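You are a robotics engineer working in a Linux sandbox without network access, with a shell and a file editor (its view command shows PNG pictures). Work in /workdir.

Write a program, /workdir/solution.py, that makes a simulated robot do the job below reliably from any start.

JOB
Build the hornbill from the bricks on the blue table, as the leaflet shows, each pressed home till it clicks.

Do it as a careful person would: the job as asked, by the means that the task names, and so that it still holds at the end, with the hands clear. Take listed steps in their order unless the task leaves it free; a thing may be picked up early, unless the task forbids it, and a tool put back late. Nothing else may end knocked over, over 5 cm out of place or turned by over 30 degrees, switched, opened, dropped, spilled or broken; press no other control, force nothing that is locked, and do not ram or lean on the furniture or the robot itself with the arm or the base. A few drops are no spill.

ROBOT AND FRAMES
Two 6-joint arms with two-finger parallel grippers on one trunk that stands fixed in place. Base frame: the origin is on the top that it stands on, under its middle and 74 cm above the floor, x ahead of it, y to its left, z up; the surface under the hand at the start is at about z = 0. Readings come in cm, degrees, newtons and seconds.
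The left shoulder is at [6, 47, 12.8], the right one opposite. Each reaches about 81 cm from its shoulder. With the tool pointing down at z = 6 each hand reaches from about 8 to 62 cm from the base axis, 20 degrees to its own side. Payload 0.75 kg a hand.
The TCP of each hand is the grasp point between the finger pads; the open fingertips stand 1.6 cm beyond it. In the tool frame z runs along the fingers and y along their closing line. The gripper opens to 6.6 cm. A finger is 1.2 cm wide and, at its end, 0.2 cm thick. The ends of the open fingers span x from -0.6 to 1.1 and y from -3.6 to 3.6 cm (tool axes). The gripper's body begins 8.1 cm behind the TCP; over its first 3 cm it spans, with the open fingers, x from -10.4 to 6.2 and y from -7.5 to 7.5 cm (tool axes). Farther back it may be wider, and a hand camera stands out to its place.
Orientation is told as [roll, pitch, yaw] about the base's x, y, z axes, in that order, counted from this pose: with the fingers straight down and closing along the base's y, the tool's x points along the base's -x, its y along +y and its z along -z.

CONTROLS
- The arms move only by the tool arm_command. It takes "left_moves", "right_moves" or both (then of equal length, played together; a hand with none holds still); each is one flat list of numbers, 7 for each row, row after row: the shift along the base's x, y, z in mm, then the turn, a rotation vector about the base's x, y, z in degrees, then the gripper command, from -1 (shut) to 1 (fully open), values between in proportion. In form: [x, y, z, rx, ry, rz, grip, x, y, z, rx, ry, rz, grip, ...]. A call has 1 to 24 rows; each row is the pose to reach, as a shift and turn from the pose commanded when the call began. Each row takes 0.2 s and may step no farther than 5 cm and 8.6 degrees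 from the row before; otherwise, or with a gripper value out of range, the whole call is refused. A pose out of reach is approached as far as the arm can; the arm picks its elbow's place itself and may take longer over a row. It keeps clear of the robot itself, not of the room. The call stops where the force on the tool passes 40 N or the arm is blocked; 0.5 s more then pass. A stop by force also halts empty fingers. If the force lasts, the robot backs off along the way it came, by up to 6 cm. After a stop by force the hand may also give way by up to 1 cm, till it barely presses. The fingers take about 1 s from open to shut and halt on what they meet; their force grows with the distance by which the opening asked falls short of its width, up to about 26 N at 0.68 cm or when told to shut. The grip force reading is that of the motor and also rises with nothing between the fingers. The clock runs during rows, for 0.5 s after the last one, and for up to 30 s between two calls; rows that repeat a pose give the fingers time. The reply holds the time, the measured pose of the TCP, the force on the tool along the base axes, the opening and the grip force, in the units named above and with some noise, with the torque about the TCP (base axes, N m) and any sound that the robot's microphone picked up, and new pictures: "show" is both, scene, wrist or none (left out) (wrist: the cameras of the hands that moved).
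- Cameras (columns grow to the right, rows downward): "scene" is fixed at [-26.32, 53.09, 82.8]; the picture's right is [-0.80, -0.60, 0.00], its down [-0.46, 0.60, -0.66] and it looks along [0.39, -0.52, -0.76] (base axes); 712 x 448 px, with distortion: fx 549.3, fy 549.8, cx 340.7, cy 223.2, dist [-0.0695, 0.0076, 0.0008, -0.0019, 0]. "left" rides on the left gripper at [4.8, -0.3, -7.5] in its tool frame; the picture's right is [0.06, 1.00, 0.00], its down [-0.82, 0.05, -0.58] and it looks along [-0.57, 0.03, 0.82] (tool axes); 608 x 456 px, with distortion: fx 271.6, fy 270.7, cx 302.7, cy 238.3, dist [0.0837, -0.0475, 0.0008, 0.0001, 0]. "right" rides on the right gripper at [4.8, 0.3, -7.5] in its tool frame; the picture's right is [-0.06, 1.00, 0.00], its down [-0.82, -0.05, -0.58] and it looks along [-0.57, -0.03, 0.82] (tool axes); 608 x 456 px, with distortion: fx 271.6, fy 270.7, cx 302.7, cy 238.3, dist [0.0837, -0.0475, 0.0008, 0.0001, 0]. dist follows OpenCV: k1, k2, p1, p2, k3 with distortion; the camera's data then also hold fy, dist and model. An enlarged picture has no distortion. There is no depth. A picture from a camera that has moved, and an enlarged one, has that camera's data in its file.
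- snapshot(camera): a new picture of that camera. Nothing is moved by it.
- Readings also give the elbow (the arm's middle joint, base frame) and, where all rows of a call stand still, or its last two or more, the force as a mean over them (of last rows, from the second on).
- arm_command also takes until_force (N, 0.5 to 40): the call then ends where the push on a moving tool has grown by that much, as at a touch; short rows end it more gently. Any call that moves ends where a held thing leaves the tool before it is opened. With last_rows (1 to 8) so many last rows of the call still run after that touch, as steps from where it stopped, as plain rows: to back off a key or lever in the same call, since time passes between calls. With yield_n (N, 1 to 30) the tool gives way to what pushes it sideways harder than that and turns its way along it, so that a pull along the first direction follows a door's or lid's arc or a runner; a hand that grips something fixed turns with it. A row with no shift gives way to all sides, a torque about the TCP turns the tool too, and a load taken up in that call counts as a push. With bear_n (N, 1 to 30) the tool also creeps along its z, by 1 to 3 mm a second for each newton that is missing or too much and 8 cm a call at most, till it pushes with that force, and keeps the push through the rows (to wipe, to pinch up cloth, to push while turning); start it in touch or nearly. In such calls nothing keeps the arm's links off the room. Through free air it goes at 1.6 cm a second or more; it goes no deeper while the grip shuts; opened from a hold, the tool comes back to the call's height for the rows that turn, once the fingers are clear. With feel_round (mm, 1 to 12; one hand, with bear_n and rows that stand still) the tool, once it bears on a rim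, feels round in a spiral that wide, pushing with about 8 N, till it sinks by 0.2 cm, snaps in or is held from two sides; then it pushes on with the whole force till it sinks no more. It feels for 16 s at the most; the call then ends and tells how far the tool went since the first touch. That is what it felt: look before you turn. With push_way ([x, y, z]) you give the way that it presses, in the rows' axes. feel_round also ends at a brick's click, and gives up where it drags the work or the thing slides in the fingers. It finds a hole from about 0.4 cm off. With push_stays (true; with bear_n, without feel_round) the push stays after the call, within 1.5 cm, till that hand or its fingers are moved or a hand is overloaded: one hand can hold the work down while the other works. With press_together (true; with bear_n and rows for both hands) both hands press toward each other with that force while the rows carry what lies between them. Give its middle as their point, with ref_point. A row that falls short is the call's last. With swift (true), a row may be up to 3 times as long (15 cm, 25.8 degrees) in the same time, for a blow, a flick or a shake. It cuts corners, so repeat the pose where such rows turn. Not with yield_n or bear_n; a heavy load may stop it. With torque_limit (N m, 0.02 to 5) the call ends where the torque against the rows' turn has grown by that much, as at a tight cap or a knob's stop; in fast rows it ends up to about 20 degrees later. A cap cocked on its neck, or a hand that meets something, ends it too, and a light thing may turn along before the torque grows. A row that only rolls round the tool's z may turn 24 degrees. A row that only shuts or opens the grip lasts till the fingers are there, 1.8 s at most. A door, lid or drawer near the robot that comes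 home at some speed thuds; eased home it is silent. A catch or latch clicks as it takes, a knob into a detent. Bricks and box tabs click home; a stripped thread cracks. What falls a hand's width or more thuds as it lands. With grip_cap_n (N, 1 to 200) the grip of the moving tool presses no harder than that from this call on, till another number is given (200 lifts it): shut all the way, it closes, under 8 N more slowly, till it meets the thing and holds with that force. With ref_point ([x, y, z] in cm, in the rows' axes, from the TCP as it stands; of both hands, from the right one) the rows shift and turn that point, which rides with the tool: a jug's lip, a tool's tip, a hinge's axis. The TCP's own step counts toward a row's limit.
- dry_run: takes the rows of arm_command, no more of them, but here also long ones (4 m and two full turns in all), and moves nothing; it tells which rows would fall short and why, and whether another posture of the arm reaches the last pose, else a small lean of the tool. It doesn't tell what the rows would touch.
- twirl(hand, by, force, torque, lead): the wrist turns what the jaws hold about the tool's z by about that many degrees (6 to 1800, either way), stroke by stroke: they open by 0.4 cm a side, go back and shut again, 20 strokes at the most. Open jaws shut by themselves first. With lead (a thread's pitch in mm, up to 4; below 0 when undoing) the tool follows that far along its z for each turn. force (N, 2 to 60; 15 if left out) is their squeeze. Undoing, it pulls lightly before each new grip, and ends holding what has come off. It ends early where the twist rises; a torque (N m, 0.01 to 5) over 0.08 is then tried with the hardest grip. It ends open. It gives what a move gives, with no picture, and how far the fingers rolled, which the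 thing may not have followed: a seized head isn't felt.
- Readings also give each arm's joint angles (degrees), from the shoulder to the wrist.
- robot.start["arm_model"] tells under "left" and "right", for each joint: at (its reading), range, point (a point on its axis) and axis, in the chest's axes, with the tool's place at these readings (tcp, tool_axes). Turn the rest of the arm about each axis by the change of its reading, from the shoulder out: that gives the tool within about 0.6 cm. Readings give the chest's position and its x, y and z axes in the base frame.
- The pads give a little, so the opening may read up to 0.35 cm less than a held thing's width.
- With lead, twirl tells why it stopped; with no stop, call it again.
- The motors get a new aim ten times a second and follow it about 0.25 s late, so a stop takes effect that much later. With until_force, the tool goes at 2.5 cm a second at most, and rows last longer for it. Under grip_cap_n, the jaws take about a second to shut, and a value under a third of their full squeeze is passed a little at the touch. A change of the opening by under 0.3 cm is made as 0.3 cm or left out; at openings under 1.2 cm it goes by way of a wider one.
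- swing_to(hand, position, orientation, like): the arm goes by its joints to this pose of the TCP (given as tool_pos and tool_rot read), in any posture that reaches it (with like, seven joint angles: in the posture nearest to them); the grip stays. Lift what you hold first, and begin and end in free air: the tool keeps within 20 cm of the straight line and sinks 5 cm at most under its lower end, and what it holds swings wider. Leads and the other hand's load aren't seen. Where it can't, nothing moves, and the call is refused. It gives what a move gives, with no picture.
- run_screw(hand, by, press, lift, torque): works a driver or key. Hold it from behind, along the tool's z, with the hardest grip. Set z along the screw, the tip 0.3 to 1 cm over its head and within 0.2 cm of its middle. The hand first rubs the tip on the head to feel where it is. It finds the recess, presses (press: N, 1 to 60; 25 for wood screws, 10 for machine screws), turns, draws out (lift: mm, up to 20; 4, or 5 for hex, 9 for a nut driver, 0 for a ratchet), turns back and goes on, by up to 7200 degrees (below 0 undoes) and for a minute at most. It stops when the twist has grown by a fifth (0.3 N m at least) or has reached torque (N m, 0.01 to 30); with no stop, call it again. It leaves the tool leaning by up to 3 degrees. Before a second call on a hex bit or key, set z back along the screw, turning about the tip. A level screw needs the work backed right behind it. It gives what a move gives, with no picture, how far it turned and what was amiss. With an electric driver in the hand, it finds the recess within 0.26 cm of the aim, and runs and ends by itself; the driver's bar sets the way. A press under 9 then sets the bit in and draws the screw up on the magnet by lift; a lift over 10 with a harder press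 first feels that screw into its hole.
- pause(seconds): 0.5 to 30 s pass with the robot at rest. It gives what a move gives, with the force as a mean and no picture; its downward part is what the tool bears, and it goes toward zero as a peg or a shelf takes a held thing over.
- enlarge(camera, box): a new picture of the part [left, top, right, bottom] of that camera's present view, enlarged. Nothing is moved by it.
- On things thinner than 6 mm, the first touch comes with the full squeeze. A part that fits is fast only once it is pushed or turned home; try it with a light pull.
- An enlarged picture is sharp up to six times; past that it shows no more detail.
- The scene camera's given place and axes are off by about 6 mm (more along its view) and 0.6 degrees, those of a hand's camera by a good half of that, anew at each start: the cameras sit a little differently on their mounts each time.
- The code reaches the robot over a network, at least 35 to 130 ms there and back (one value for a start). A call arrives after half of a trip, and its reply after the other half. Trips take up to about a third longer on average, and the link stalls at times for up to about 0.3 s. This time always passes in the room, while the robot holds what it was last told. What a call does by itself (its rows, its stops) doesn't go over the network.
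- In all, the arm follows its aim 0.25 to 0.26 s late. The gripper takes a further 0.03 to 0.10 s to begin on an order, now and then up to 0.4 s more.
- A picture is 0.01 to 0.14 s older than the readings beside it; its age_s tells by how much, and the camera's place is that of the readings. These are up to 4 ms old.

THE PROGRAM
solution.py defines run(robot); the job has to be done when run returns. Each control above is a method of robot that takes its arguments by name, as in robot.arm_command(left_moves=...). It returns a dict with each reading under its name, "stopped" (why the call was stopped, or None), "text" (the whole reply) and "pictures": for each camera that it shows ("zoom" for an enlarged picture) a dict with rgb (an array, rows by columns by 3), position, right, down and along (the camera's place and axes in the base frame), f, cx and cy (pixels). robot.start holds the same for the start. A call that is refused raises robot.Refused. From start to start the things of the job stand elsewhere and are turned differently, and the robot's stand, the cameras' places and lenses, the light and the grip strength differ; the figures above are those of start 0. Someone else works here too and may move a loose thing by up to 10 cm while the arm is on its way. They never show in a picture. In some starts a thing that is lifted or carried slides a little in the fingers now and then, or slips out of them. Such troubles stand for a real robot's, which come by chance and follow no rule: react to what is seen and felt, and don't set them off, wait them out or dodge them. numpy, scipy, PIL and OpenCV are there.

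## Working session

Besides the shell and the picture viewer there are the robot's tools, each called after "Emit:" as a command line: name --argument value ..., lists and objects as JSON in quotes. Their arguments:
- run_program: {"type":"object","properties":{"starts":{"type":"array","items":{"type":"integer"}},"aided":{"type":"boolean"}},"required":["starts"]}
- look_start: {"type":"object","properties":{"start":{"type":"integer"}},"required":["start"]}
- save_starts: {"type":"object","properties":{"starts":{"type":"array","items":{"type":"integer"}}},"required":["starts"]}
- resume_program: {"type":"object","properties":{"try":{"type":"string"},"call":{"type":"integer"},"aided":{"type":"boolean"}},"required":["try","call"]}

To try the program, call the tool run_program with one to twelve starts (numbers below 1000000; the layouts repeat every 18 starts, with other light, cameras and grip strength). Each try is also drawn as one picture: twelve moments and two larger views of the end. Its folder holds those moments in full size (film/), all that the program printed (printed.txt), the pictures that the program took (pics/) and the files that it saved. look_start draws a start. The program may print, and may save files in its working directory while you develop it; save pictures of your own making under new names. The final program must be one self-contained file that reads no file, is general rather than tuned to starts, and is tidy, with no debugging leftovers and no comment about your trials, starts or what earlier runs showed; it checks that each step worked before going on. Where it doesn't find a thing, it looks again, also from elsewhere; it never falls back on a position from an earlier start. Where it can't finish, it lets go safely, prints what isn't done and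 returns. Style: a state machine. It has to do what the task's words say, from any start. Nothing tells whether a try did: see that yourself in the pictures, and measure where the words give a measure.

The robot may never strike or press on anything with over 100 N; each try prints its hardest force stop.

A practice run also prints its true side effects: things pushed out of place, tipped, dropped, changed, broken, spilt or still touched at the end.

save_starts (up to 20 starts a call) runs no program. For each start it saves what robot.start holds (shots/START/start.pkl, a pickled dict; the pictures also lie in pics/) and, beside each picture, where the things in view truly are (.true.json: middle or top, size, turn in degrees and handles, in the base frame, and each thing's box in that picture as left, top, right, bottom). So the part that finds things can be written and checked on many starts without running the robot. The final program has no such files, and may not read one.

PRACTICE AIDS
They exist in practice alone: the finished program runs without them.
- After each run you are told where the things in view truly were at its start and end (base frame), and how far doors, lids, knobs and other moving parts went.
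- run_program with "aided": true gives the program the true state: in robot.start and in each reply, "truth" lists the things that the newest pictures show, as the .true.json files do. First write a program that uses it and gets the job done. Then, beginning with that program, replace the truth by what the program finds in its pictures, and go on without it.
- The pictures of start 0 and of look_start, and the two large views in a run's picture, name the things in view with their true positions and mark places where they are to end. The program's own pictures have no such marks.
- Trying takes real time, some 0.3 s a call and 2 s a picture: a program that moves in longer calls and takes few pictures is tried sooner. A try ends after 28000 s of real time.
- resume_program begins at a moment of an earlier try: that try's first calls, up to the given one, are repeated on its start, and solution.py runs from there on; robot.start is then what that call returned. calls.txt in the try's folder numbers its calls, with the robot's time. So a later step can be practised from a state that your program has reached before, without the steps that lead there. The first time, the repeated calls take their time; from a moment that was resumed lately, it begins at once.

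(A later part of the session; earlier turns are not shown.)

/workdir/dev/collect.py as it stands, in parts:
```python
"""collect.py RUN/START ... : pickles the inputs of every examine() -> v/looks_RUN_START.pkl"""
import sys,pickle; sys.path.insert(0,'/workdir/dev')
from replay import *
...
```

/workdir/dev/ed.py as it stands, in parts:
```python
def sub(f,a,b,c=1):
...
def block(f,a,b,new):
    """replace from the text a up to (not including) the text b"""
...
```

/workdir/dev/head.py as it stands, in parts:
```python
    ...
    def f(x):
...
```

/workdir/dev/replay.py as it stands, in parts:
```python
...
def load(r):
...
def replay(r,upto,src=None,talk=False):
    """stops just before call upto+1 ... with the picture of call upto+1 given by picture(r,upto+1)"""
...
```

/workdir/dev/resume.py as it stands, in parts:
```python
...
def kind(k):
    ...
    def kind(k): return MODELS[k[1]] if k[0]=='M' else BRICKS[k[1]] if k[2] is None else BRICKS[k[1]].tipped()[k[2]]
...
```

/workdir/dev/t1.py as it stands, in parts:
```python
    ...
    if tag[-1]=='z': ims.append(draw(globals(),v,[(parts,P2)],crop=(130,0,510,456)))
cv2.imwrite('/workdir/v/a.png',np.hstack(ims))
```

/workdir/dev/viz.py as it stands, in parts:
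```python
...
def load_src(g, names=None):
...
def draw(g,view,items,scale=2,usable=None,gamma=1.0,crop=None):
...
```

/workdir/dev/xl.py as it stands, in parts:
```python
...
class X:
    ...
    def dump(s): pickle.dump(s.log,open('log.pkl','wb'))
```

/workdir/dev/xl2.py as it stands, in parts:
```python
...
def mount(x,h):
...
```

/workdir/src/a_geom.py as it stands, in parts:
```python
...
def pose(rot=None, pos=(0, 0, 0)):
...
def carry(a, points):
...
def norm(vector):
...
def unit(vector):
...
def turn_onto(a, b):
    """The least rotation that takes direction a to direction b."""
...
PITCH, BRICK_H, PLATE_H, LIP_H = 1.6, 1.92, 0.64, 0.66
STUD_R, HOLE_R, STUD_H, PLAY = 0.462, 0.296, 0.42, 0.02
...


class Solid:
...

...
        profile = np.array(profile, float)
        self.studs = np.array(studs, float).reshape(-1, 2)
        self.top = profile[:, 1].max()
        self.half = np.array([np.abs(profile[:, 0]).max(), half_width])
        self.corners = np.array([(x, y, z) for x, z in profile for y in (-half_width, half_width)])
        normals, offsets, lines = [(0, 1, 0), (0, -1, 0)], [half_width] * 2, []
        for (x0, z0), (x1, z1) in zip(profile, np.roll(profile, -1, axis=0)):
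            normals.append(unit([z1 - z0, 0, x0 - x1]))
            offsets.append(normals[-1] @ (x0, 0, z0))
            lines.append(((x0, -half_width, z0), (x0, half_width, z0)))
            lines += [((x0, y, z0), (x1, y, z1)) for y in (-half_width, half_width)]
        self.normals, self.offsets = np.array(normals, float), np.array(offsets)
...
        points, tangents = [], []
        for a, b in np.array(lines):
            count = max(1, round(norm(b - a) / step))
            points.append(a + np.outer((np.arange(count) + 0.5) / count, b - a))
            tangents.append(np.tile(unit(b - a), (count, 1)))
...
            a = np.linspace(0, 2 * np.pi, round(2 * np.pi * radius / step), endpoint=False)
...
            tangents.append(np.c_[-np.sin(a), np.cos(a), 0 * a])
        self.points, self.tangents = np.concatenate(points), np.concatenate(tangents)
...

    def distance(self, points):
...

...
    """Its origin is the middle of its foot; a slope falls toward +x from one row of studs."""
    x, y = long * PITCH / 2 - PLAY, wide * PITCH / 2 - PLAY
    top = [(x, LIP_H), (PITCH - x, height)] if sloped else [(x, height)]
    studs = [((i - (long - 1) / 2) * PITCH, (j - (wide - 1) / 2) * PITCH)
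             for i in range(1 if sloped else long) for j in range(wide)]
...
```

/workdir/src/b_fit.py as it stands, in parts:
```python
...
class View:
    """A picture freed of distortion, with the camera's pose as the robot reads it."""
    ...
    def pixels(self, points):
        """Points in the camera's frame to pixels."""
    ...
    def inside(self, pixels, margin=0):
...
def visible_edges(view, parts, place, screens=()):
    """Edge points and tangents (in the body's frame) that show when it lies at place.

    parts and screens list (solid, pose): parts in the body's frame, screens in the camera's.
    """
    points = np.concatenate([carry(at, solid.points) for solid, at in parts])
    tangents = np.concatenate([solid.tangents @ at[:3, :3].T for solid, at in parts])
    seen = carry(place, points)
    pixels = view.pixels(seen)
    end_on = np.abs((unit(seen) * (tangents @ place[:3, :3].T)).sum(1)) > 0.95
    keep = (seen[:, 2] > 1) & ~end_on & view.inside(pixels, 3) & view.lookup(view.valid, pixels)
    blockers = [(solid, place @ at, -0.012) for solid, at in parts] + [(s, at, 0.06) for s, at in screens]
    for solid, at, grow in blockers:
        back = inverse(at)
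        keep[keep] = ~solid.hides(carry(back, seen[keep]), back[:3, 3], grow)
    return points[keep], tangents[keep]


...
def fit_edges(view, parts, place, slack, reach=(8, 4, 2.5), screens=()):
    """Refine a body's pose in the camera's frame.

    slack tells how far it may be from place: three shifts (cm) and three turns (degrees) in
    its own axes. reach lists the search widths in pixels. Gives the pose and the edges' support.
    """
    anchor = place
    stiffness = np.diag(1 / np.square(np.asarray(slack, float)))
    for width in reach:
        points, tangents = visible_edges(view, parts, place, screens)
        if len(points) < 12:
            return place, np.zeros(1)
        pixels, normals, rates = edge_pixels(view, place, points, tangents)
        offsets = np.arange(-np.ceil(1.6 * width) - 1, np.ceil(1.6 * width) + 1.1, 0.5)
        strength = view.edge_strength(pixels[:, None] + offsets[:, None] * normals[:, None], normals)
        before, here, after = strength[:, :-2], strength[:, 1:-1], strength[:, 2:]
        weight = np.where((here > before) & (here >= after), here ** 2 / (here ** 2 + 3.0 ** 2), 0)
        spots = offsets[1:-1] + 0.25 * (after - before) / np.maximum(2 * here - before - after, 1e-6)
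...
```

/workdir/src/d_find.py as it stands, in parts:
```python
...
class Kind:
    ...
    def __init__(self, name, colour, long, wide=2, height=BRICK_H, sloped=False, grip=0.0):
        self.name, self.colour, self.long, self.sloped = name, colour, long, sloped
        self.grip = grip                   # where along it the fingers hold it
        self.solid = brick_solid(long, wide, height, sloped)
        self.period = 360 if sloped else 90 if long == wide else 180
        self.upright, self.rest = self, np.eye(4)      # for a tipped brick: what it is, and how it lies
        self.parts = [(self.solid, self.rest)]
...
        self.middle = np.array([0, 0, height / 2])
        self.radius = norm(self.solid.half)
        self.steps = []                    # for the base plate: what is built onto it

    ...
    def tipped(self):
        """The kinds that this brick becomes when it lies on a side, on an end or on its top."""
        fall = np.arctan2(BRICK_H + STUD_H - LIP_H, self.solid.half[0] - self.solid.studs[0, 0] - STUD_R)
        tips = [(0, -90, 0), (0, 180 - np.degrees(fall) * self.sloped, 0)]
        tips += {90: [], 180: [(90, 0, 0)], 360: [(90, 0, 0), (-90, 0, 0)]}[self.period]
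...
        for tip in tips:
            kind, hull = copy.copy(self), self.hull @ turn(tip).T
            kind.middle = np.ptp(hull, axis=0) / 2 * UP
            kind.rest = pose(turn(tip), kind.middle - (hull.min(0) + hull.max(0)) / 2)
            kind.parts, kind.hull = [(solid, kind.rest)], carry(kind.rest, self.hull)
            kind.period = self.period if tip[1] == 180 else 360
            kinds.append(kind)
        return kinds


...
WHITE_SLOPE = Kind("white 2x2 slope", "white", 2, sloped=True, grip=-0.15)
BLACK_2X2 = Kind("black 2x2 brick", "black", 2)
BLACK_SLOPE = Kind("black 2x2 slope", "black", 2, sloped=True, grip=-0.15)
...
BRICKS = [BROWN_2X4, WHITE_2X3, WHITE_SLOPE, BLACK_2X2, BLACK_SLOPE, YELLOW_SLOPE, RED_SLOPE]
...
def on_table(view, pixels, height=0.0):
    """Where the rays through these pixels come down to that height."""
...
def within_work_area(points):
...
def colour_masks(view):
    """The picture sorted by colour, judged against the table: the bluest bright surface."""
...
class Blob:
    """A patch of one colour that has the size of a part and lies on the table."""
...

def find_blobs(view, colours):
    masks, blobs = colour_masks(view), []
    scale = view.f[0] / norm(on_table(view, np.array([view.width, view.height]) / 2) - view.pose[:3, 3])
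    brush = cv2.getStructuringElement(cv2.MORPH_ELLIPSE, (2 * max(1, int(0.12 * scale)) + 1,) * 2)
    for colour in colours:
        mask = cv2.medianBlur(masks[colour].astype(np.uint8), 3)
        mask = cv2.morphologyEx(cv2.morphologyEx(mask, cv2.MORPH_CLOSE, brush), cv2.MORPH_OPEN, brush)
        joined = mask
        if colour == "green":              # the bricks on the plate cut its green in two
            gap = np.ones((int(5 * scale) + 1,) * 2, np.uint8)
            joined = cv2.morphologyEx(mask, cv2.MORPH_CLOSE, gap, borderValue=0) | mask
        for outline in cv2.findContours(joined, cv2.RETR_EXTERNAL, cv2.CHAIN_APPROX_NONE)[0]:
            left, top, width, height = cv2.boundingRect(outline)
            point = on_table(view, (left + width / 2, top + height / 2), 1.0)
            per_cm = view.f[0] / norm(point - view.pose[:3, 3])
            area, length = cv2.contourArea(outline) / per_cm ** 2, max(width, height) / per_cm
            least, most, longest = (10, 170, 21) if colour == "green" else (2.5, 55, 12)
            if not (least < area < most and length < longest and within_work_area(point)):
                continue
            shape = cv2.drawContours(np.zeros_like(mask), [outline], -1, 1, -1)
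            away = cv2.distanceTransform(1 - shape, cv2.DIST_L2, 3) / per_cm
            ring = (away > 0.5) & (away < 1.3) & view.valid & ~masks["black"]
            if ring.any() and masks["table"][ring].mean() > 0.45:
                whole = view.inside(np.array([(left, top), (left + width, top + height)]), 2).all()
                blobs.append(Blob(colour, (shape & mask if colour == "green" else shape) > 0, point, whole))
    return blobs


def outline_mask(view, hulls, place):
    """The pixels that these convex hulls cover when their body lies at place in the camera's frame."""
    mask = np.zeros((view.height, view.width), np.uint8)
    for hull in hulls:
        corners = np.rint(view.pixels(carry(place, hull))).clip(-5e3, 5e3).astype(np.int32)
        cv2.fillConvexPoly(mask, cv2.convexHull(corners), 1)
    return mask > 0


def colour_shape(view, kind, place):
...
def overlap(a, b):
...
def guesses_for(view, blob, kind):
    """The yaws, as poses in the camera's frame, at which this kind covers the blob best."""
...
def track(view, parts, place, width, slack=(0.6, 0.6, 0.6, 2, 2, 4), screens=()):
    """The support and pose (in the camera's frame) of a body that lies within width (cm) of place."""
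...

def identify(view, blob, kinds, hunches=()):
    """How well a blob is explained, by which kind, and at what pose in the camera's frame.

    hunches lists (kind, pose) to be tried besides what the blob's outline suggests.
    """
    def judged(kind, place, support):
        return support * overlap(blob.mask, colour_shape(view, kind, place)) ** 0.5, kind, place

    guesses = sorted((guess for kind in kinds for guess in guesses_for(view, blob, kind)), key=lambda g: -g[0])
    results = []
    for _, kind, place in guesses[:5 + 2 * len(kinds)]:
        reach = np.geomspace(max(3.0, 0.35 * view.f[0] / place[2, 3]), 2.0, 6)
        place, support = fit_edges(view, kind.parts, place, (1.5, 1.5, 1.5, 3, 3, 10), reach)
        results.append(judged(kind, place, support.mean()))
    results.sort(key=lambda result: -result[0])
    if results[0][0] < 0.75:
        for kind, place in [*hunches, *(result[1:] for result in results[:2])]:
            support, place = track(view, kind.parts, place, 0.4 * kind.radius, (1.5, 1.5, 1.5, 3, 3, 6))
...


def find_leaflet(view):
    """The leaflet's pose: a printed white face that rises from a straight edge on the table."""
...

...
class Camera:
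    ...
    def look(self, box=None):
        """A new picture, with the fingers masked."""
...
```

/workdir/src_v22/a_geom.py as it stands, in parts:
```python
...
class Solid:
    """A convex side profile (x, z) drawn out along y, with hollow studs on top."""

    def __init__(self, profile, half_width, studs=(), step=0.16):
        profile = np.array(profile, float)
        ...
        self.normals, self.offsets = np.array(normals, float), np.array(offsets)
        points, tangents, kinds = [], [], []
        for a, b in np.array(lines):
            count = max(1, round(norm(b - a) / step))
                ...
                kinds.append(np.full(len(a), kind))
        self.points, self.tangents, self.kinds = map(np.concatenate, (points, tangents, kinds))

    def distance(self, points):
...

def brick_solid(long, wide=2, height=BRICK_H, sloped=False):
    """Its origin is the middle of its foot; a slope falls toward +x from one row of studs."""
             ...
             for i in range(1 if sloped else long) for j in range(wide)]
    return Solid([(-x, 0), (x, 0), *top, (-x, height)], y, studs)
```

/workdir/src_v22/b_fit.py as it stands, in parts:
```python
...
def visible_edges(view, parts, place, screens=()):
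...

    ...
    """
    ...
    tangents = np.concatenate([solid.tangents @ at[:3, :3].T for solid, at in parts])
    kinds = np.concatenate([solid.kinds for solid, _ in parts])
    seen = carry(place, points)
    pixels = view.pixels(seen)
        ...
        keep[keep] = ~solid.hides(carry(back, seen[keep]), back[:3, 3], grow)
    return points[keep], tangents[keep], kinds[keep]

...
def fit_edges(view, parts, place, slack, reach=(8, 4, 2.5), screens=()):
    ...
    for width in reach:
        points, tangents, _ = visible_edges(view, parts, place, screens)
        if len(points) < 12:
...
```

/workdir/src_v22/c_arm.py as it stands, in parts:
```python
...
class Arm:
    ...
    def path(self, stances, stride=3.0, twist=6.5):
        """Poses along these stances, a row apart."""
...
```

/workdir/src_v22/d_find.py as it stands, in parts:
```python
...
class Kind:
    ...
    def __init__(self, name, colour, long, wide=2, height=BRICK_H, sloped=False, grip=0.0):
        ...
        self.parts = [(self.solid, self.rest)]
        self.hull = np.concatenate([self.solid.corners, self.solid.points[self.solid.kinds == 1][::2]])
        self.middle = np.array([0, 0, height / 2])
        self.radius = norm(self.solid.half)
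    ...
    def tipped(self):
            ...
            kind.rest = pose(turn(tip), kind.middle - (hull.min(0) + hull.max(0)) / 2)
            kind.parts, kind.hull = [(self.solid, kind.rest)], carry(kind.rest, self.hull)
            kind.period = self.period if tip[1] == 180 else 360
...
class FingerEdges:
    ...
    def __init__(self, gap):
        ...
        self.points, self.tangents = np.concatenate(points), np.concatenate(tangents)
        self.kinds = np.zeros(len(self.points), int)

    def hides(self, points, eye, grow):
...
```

```bash
cd /workdir && ls v/looks_* | wc -l && cp -r src src_v22 && python - <<'E'
import sys; sys.path.insert(0,'dev')
from ed import *
# hollow undersides for tipped bricks
sub('a_geom.py','''STUD_R, HOLE_R, STUD_H, PLAY = 0.462, 0.296, 0.42, 0.02
''','''STUD_R, HOLE_R, STUD_H, PLAY = 0.462, 0.296, 0.42, 0.02
WALL, TUBE_R, BORE_R = 0.24, 0.64, 0.48
''')
sub('a_geom.py','''    """A convex side profile (x, z) drawn out along y, with hollow studs on top."""

    def __init__(self, profile, half_width, studs=(), step=0.16):''','''    """A convex side profile (x, z) drawn out along y, with hollow studs on top and tubes below."""

    def __init__(self, profile, half_width, studs=(), tubes=(), step=0.16):''')
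block('a_geom.py','''        self.normals, self.offsets = np.array(normals, float)''','''        self.points, self.tangents, self.kinds = map''','''        self.normals, self.offsets = np.array(normals, float), np.array(offsets)
        if len(tubes):
            inner = np.array([(1, 1, 0), (1, -1, 0), (-1, -1, 0), (-1, 1, 0)]) * np.r_[self.half - WALL, 0]
            lines += zip(inner, np.roll(inner, 1, axis=0))
        points, tangents = [], []
        for a, b in np.array(lines):
            count = max(1, round(norm(b - a) / step))
            points.append(a + np.outer((np.arange(count) + 0.5) / count, b - a))
            tangents.append(np.tile(unit(b - a), (count, 1)))
        rims = [(x, y, self.top + z, radius) for x, y in self.studs
                for radius, z in ((STUD_R, STUD_H), (HOLE_R, STUD_H), (STUD_R, 0.0))]
        for x, y, z, radius in rims + [(x, 0, 0, radius) for x in tubes for radius in (TUBE_R, BORE_R)]:
            a = np.linspace(0, 2 * np.pi, round(2 * np.pi * radius / step), endpoint=False)
            points.append(np.c_[x + radius * np.cos(a), y + radius * np.sin(a), 0 * a + z])
            tangents.append(np.c_[-np.sin(a), np.cos(a), 0 * a])
''')
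sub('a_geom.py','''        self.points, self.tangents, self.kinds = map(np.concatenate, (points, tangents, kinds))
''','''        self.points, self.tangents = np.concatenate(points), np.concatenate(tangents)
        self.hull = np.concatenate([self.corners] + points[len(lines):len(lines) + len(rims):3])
''')
sub('a_geom.py','''def brick_solid(long, wide=2, height=BRICK_H, sloped=False):''','''def brick_solid(long, wide=2, height=BRICK_H, sloped=False, underside=False):''')
sub('a_geom.py','''    return Solid([(-x, 0), (x, 0), *top, (-x, height)], y, studs)''','''    tubes = [(i - long / 2) * PITCH for i in range(1, long) if underside]
    return Solid([(-x, 0), (x, 0), *top, (-x, height)], y, studs, tubes)''')
sub('b_fit.py','''    kinds = np.concatenate([solid.kinds for solid, _ in parts])
''','')
sub('b_fit.py','return points[keep], tangents[keep], kinds[keep]','return points[keep], tangents[keep]')
sub('b_fit.py','points, tangents, _ = visible_edges','points, tangents = visible_edges',0)
sub('d_find.py','''        self.hull = np.concatenate([self.solid.corners, self.solid.points[self.solid.kinds == 1][::2]])
''','''        self.hull = np.concatenate([self.solid.corners, self.solid.hull[len(self.solid.corners)::2]])
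''')
sub('d_find.py','''        self.kinds = np.zeros(len(self.points), int)
''','')
sub('d_find.py','''        kinds = []
        for tip in tips:''','''        kinds, solid = [], brick_solid(self.long, sloped=self.sloped, underside=True)
        for tip in tips:''')
sub('d_find.py','''kind.parts, kind.hull = [(self.solid, kind.rest)], carry''','''kind.parts, kind.hull = [(solid, kind.rest)], carry''')
sub('/workdir/dev/viz.py','p,t,k=g[','p,t=g[')
# simpler hull
sub('a_geom.py','''        self.hull = np.concatenate([self.corners] + points[len(lines):len(lines) + len(rims):3])
''','''        self.hull = np.concatenate([self.corners] + [rim[::2] for rim in points[len(lines):][:len(rims):3]])
''')
sub('d_find.py','''        self.hull = np.concatenate([self.solid.corners, self.solid.hull[len(self.solid.corners)::2]])
''','''        self.hull = self.solid.hull
''')
E
cat > dev/x/under.py <<'E'
import sys,cv2,numpy as np; sys.path.insert(0,'/workdir/dev')
from replay import *
from viz import draw,grid,load_src
G={}; load_src(G,'abcd'); ims=[]
g,b,fk=replay('22/11',432)
cam=b.eyes[b.arm]; fk.n=432; v=cam.look(cam.WORK_BOX)
k=G['BLACK_2X2'].tipped()[0]
s,p=G['track'](v,k.parts,G['inverse'](v.pose)@b.brick.place,1.0); print(s)
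ims.append(draw(G,v,[(k.parts,p)],2,gamma=0.6,crop=(170,170,450,380)))
g,b,fk=replay('22/11',439)
cam=b.eyes[b.arm]; fk.n=439; v=cam.look(cam.WORK_BOX)
s,p=G['track'](v,k.parts,cam.mount@b.hold,1.0); print(s)
ims.append(draw(G,v,[(k.parts,p)],2,gamma=0.6,crop=(170,246,450,456)))
cv2.imwrite('/workdir/v/a.png',np.hstack(ims))
E
python dev/x/under.py
```

```text
12
0.8752133039073802
0.8740708125171545Traceback (most recent call last):
  File "/workdir/dev/x/under.py", line 14, in <module>
    cv2.imwrite('/workdir/v/a.png',np.hstack(ims))
                                   ~~~~~~~~~^^^^^
    return _nx.concatenate(arrs, 1, dtype=dtype, casting=casting)
           ~~~~~~~~~~~~~~~^^^^^^^^^^^^^^^^^^^^^^^^^^^^^^^^^^^^^^^
ValueError: all the input array dimensions except for the concatenation axis must match exactly, but along dimension 0, the array at index 0 has size 420 and the array at index 1 has size 416
```

View /workdir/v/a.png

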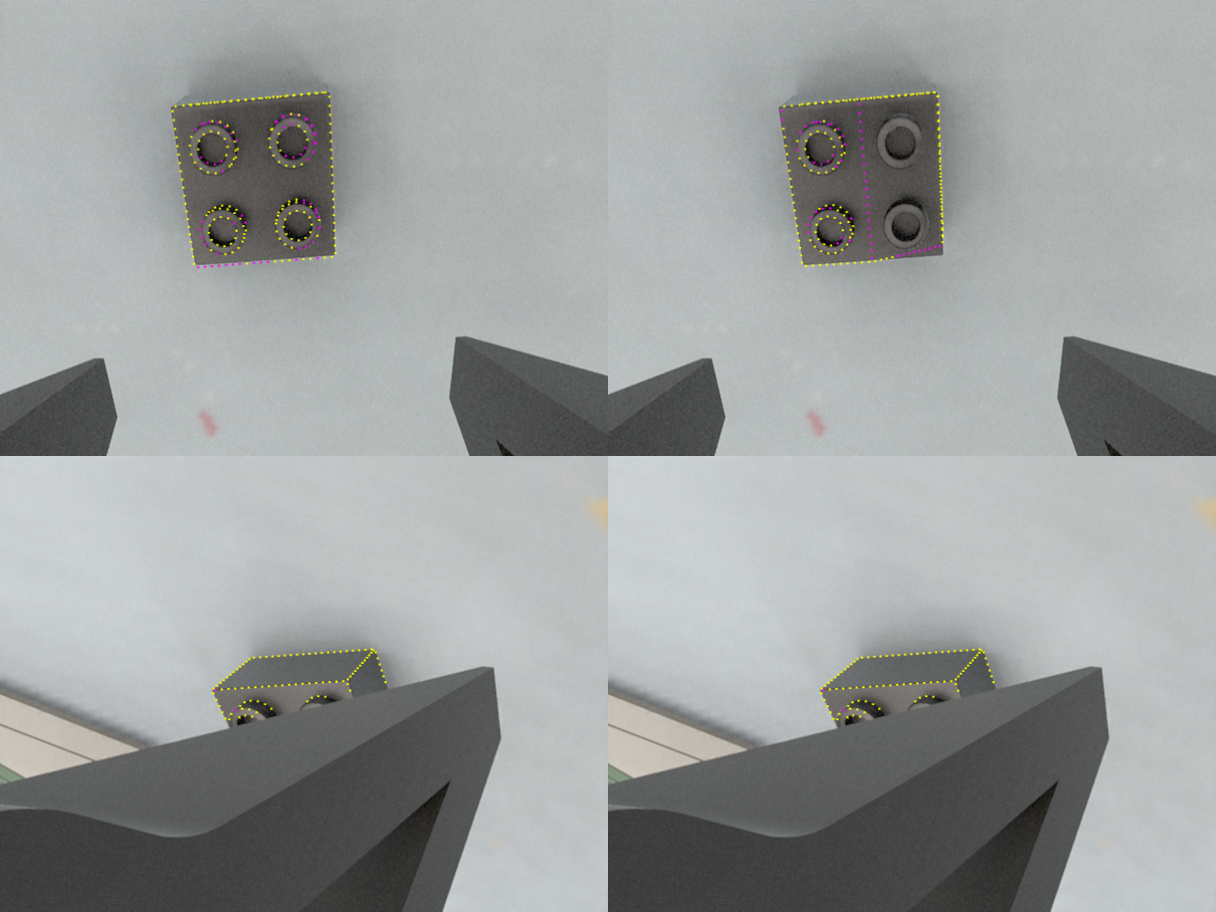

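```bash
cd /workdir && sed -i 's/(170,246,450,456)/(170,240,450,450)/' dev/x/under.py && python dev/x/under.py
```

```text
0.8752133039073802
0.8740708125171545
```

View /workdir/v/a.png

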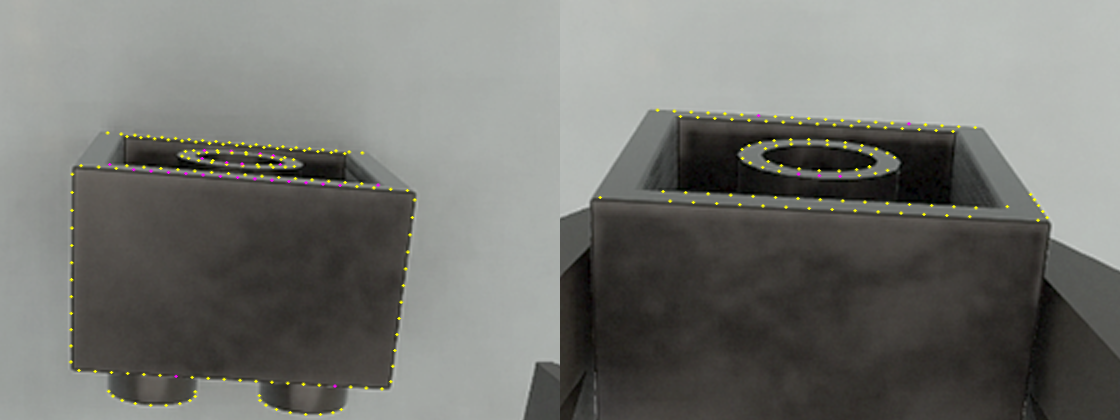

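```bash
cd /workdir && python - <<'E'
import sys; sys.path.insert(0,'dev')
from ed import *
sub('a_geom.py','WALL, TUBE_R, BORE_R = 0.24, 0.64, 0.48','WALL, TUBE_R, BORE_R = 0.28, 0.64, 0.46')
block('d_find.py','def identify(','def find_leaflet','''def share_in_view(view, kind, place):
    outline = cv2.convexHull(view.pixels(carry(place, kind.hull)).astype(np.float32))
    return np.count_nonzero(outline_mask(view, [kind.hull], place) & view.valid) / max(cv2.contourArea(outline), 1)


def share_explained(view, blob, kind, place):
    """How many of the edges inside a blob are this kind's own."""
    slopes, inner = view.slopes(), cv2.erode(blob.mask.view(np.uint8), disc(4)) > 0
    edges = inner & (slopes[..., 0] + slopes[..., 2] > 30)
    u, v = np.rint(view.pixels(carry(place, visible_edges(view, kind.parts, place)[0]))).astype(int).T
    own = np.zeros(inner.shape, np.uint8)
    own[v, u] = 1
    own = cv2.dilate(own, disc(2 + 0.1 * view.f[0] / place[2, 3])) > 0
    return 1 - np.count_nonzero(edges & ~own) / (np.count_nonzero(edges) + 0.1 * np.count_nonzero(inner) + 1)


def identify(view, blob, kinds, hunches=()):
    """How well a blob is explained, by which kind, and at what pose in the camera's frame.

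    hunches lists (kind, pose) to be tried besides what the blob's outline suggests.
    """
    def judged(kind, place, support):
        fit = overlap(blob.mask, colour_shape(view, kind, place)) * share_explained(view, blob, kind, place)
        return support * fit ** 0.5 * min(1.0, share_in_view(view, kind, place) / 0.4), kind, place

    guesses = sorted((guess for kind in kinds for guess in guesses_for(view, blob, kind)), key=lambda g: -g[0])
    results = []
    for _, kind, place in guesses[:5 + 2 * len(kinds)]:
        reach = np.geomspace(max(3.0, 0.35 * view.f[0] / place[2, 3]), 2.0, 6)
        place, support = fit_edges(view, kind.parts, place, (1.5, 1.5, 1.5, 3, 3, 10), reach)
        results.append(judged(kind, place, support.mean()))
    results.sort(key=lambda result: -result[0])
    if results[0][0] < 0.78:
        for kind, place in [*hunches, *(result[1:] for result in results[:3])]:
            tilt = turn_onto(place[:3, 2], view.pose[2, :3])
            level = place @ pose(pos=kind.middle) @ pose(place[:3, :3].T @ tilt @ place[:3, :3]) @ pose(pos=-kind.middle)
            for start, slack in ((place, 3), (level, 1)):
                support, found = track(view, kind.parts, start, 0.4 * kind.radius, (1.5, 1.5, 1.5, slack, slack, 6))
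                results.append(judged(kind, found, support))
    return max(results, key=lambda result: result[0])


''')
block('d_find.py','def find_blobs(','def outline_mask','''def disc(radius):
    return cv2.getStructuringElement(cv2.MORPH_ELLIPSE, (2 * max(1, int(radius)) + 1,) * 2)


def outlines_of(mask):
    return list(cv2.findContours(mask, cv2.RETR_EXTERNAL, cv2.CHAIN_APPROX_NONE)[0])


def bulges(mask, scale):
    """What sticks out of a large patch, as a dark brick does whose shadow joins it to the robot."""
    core = cv2.distanceTransform(mask, cv2.DIST_L2, 5) > 3.2 * scale
    beyond = cv2.distanceTransform((~core).view(np.uint8), cv2.DIST_L2, 5) > 3.5 * scale
    return outlines_of(cv2.morphologyEx(mask & beyond, cv2.MORPH_OPEN, disc(0.7 * scale))) if core.any() else []


def find_blobs(view, colours):
    masks, blobs = colour_masks(view), []
    scale = view.f[0] / norm(on_table(view, np.array([view.width, view.height]) / 2) - view.pose[:3, 3])
    for colour in colours:
        mask = cv2.medianBlur(masks[colour].astype(np.uint8), 3)
        mask = cv2.morphologyEx(cv2.morphologyEx(mask, cv2.MORPH_CLOSE, disc(0.12 * scale)), cv2.MORPH_OPEN, disc(0.12 * scale))
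        outlines = outlines_of(mask)
        if colour == "green":              # the bricks on the plate cut its green in two
            gap = np.ones((int(5 * scale) + 1,) * 2, np.uint8)
            outlines = outlines_of(cv2.morphologyEx(mask, cv2.MORPH_CLOSE, gap, borderValue=0) | mask)
        if colour == "black":
            large = [outline for outline in outlines if max(cv2.boundingRect(outline)[2:]) > 10 * scale]
            outlines += bulges(cv2.drawContours(np.zeros_like(mask), large, -1, 1, -1) & mask, scale)
        for outline in outlines:
            left, top, width, height = cv2.boundingRect(outline)
            point = on_table(view, (left + width / 2, top + height / 2), 1.0)
            per_cm = view.f[0] / norm(point - view.pose[:3, 3])
            area, length = cv2.contourArea(outline) / per_cm ** 2, max(width, height) / per_cm
            least, most, longest = (10, 170, 21) if colour == "green" else (2.5, 55, 12)
            if not (least < area < most and length < longest and within_work_area(point)):
                continue
            shape = cv2.drawContours(np.zeros_like(mask), [outline], -1, 1, -1)
            away = cv2.distanceTransform(1 - shape, cv2.DIST_L2, 3) / per_cm
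            ring = (away > 0.5) & (away < 1.3) & view.valid & ~masks["black"]
            if ring.any() and masks["table"][ring].mean() > 0.45:
                whole = view.inside(np.array([(left, top), (left + width, top + height)]), 2).all()
                blobs.append(Blob(colour, (shape & mask if colour == "green" else shape) > 0, point, whole))
    return blobs


''')
E
cat > dev/x/looks.py <<'E'
import sys,glob,pickle,time,cv2,numpy as np; sys.path.insert(0,'/workdir/dev')
from viz import *
load_src(globals(),'abcd')
def view_of(d):
    v=View.__new__(View); v.rgb=cv2.imread(d['pic'])[:,:,::-1].copy(); v.height,v.width=v.rgb.shape[:2]; v.f,v.c,v.pose,v._slopes=d['f'],d['c'],d['pose'],None
    v.valid=np.unpackbits(d['valid'])[:v.height*v.width].reshape(v.height,v.width)>0; return v
def one(d):
    v=view_of(d); bl=[b for b in find_blobs(v,[d['colour']])]
    if not bl: return None
    bl=min(bl,key=lambda b:norm(b.point-d['point'])); ks=[k for k in BRICKS if k.colour==d['colour']]; t=time.time()
    s,k,p=identify(v,bl,ks); t=time.time()-t
    other=max([identify(v,bl,[o])[0] for o in ks if o is not k]+[0]) if s>.5 else 0
    tip=identify(v,bl,[x for k in ks for x in k.tipped()])[0] if s>.3 else 0
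    return d['run'],d['n'],d['cam'],d['res'][0],d['res'][1],s,k.name,other,tip,share_in_view(v,k,p),(v.pose@p)[:3,3],t
if __name__=='__main__':
    from multiprocessing import Pool
    L=[d for f in sorted(glob.glob('/workdir/v/looks_*.pkl')) for d in pickle.load(open(f,'rb')) if d['res'][0]>0.3]
    cv2.setNumThreads(1); R=[r for r in Pool(2).map(one,L,4) if r]; pickle.dump(R,open('/workdir/v/lookres.pkl','wb'))
    good=[r for r in R if r[3]>.7]
    print(len(R),'good',len(good),'new score pct',np.percentile([r[5] for r in good],[0,5,25,50,90]),'time',np.mean([r[-1] for r in R]))
    for r in R:
        if r[5]<.7 or r[4]!=r[6] or r[7]>r[5]-.05 or r[8]>r[5]-.05: print(r[0],r[1],r[2],'old %.2f %s new %.2f %s other %.2f tip %.2f vis %.2f'%(r[3],r[4][:11],r[5],r[6][:11],r[7],r[8],r[9]),r[10])
E
OMP_NUM_THREADS=1 OPENBLAS_NUM_THREADS=1 timeout 570 python dev/x/looks.py
```

```text
246 good 231 new score pct [0.37 0.73 0.79 0.83 0.89] time 0.18833451348591626
22/10 10 scene old 0.43 brown 2x4 b new 0.45 brown 2x4 b other 0.00 tip 0.37 vis 1.02 [ 19.62 -28.38   0.12]
22/10 11 scene old 0.70 white 2x2 s new 0.68 white 2x2 s other 0.30 tip 0.37 vis 1.02 [28.89  3.8   0.45]
22/10 12 scene old 0.71 white 2x3 b new 0.66 white 2x3 b other 0.31 tip 0.52 vis 1.02 [38.58  1.24  0.34]
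22/11 11 scene old 0.71 white 2x3 b new 0.70 white 2x3 b other 0.35 tip 0.49 vis 1.02 [ 45.38 -25.37  -1.68]
22/11 17 scene old 0.71 red 2x2 slo new 0.70 red 2x2 slo other 0.00 tip 0.32 vis 1.02 [16.54 31.67 -1.18]
22/11 30 right old 0.49 white 2x3 b new 0.23 white 2x3 b other 0.00 tip 0.00 vis 0.18 [-13.12  13.09  -0.06]
22/3 11 scene old 0.34 white 2x2 s new 0.34 white 2x2 s other 0.00 tip 0.29 vis 1.02 [ 8.46 -6.41 -0.06]
22/3 15 scene old 0.33 yellow 2x3  new 0.33 yellow 2x3  other 0.00 tip 0.41 vis 1.02 [ 18.85 -32.37  -0.26]
22/3 22 scene old 0.32 white 2x2 s new 0.33 white 2x2 s other 0.00 tip 0.29 vis 1.02 [ 7.92 -5.71  0.59]
22/3 23 scene old 0.32 yellow 2x3  new 0.32 yellow 2x3  other 0.00 tip 0.42 vis 1.02 [ 18.37 -31.68   0.25]
22/3 62 left old 0.98 white 2x2 s new 0.37 white 2x2 s other 0.00 tip 0.28 vis 0.15 [64.06 11.71  0.01]
22/3 84 right old 0.33 white 2x2 s new 0.31 white 2x2 s other 0.00 tip 0.63 vis 0.51 [ 56.46 -29.77  -0.37]
22/3 115 left old 0.49 white 2x2 s new 0.35 white 2x2 s other 0.00 tip 0.36 vis 0.63 [34.61  7.94 -0.09]
22/3 122 left old 0.32 white 2x2 s new 0.29 white 2x2 s other 0.00 tip 0.00 vis 0.49 [18.97 43.04  0.02]
22/3 471 right old 0.87 black 2x2 s new 0.40 black 2x2 s other 0.00 tip 0.32 vis 0.18 [19.87  7.89  4.42]
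22/5 17 scene old 0.59 yellow 2x3  new 0.60 yellow 2x3  other 0.00 tip 0.29 vis 1.01 [ 33.58 -26.07  -0.04]
22/5 25 scene old 0.33 black 2x2 s new 0.30 black 2x2 s other 0.00 tip 0.19 vis 1.01 [ 14.93 -14.62  -0.17]
22/8 11 scene old 0.40 white 2x2 s new 0.39 white 2x2 s other 0.00 tip 0.24 vis 1.02 [21.48 23.55 -0.54]
22/8 24 scene old 0.41 white 2x2 s new 0.40 white 2x2 s other 0.00 tip 0.24 vis 1.02 [21.76 23.33 -0.88]
22/8 32 scene old 0.41 white 2x2 s new 0.40 white 2x2 s other 0.00 tip 0.25 vis 1.02 [21.45 23.6  -0.49]
```

```bash
cd /workdir && ls && wc -l src/*.py
```

```text
build.sh
dev
pics
runs
shots
solution.py
src
src_v19
src_v22
start0
v
  145 src/a_geom.py
  154 src/b_fit.py
  211 src/c_arm.py
  370 src/d_find.py
  278 src/e_plan.py
  590 src/f_job.py
 1748 total
```

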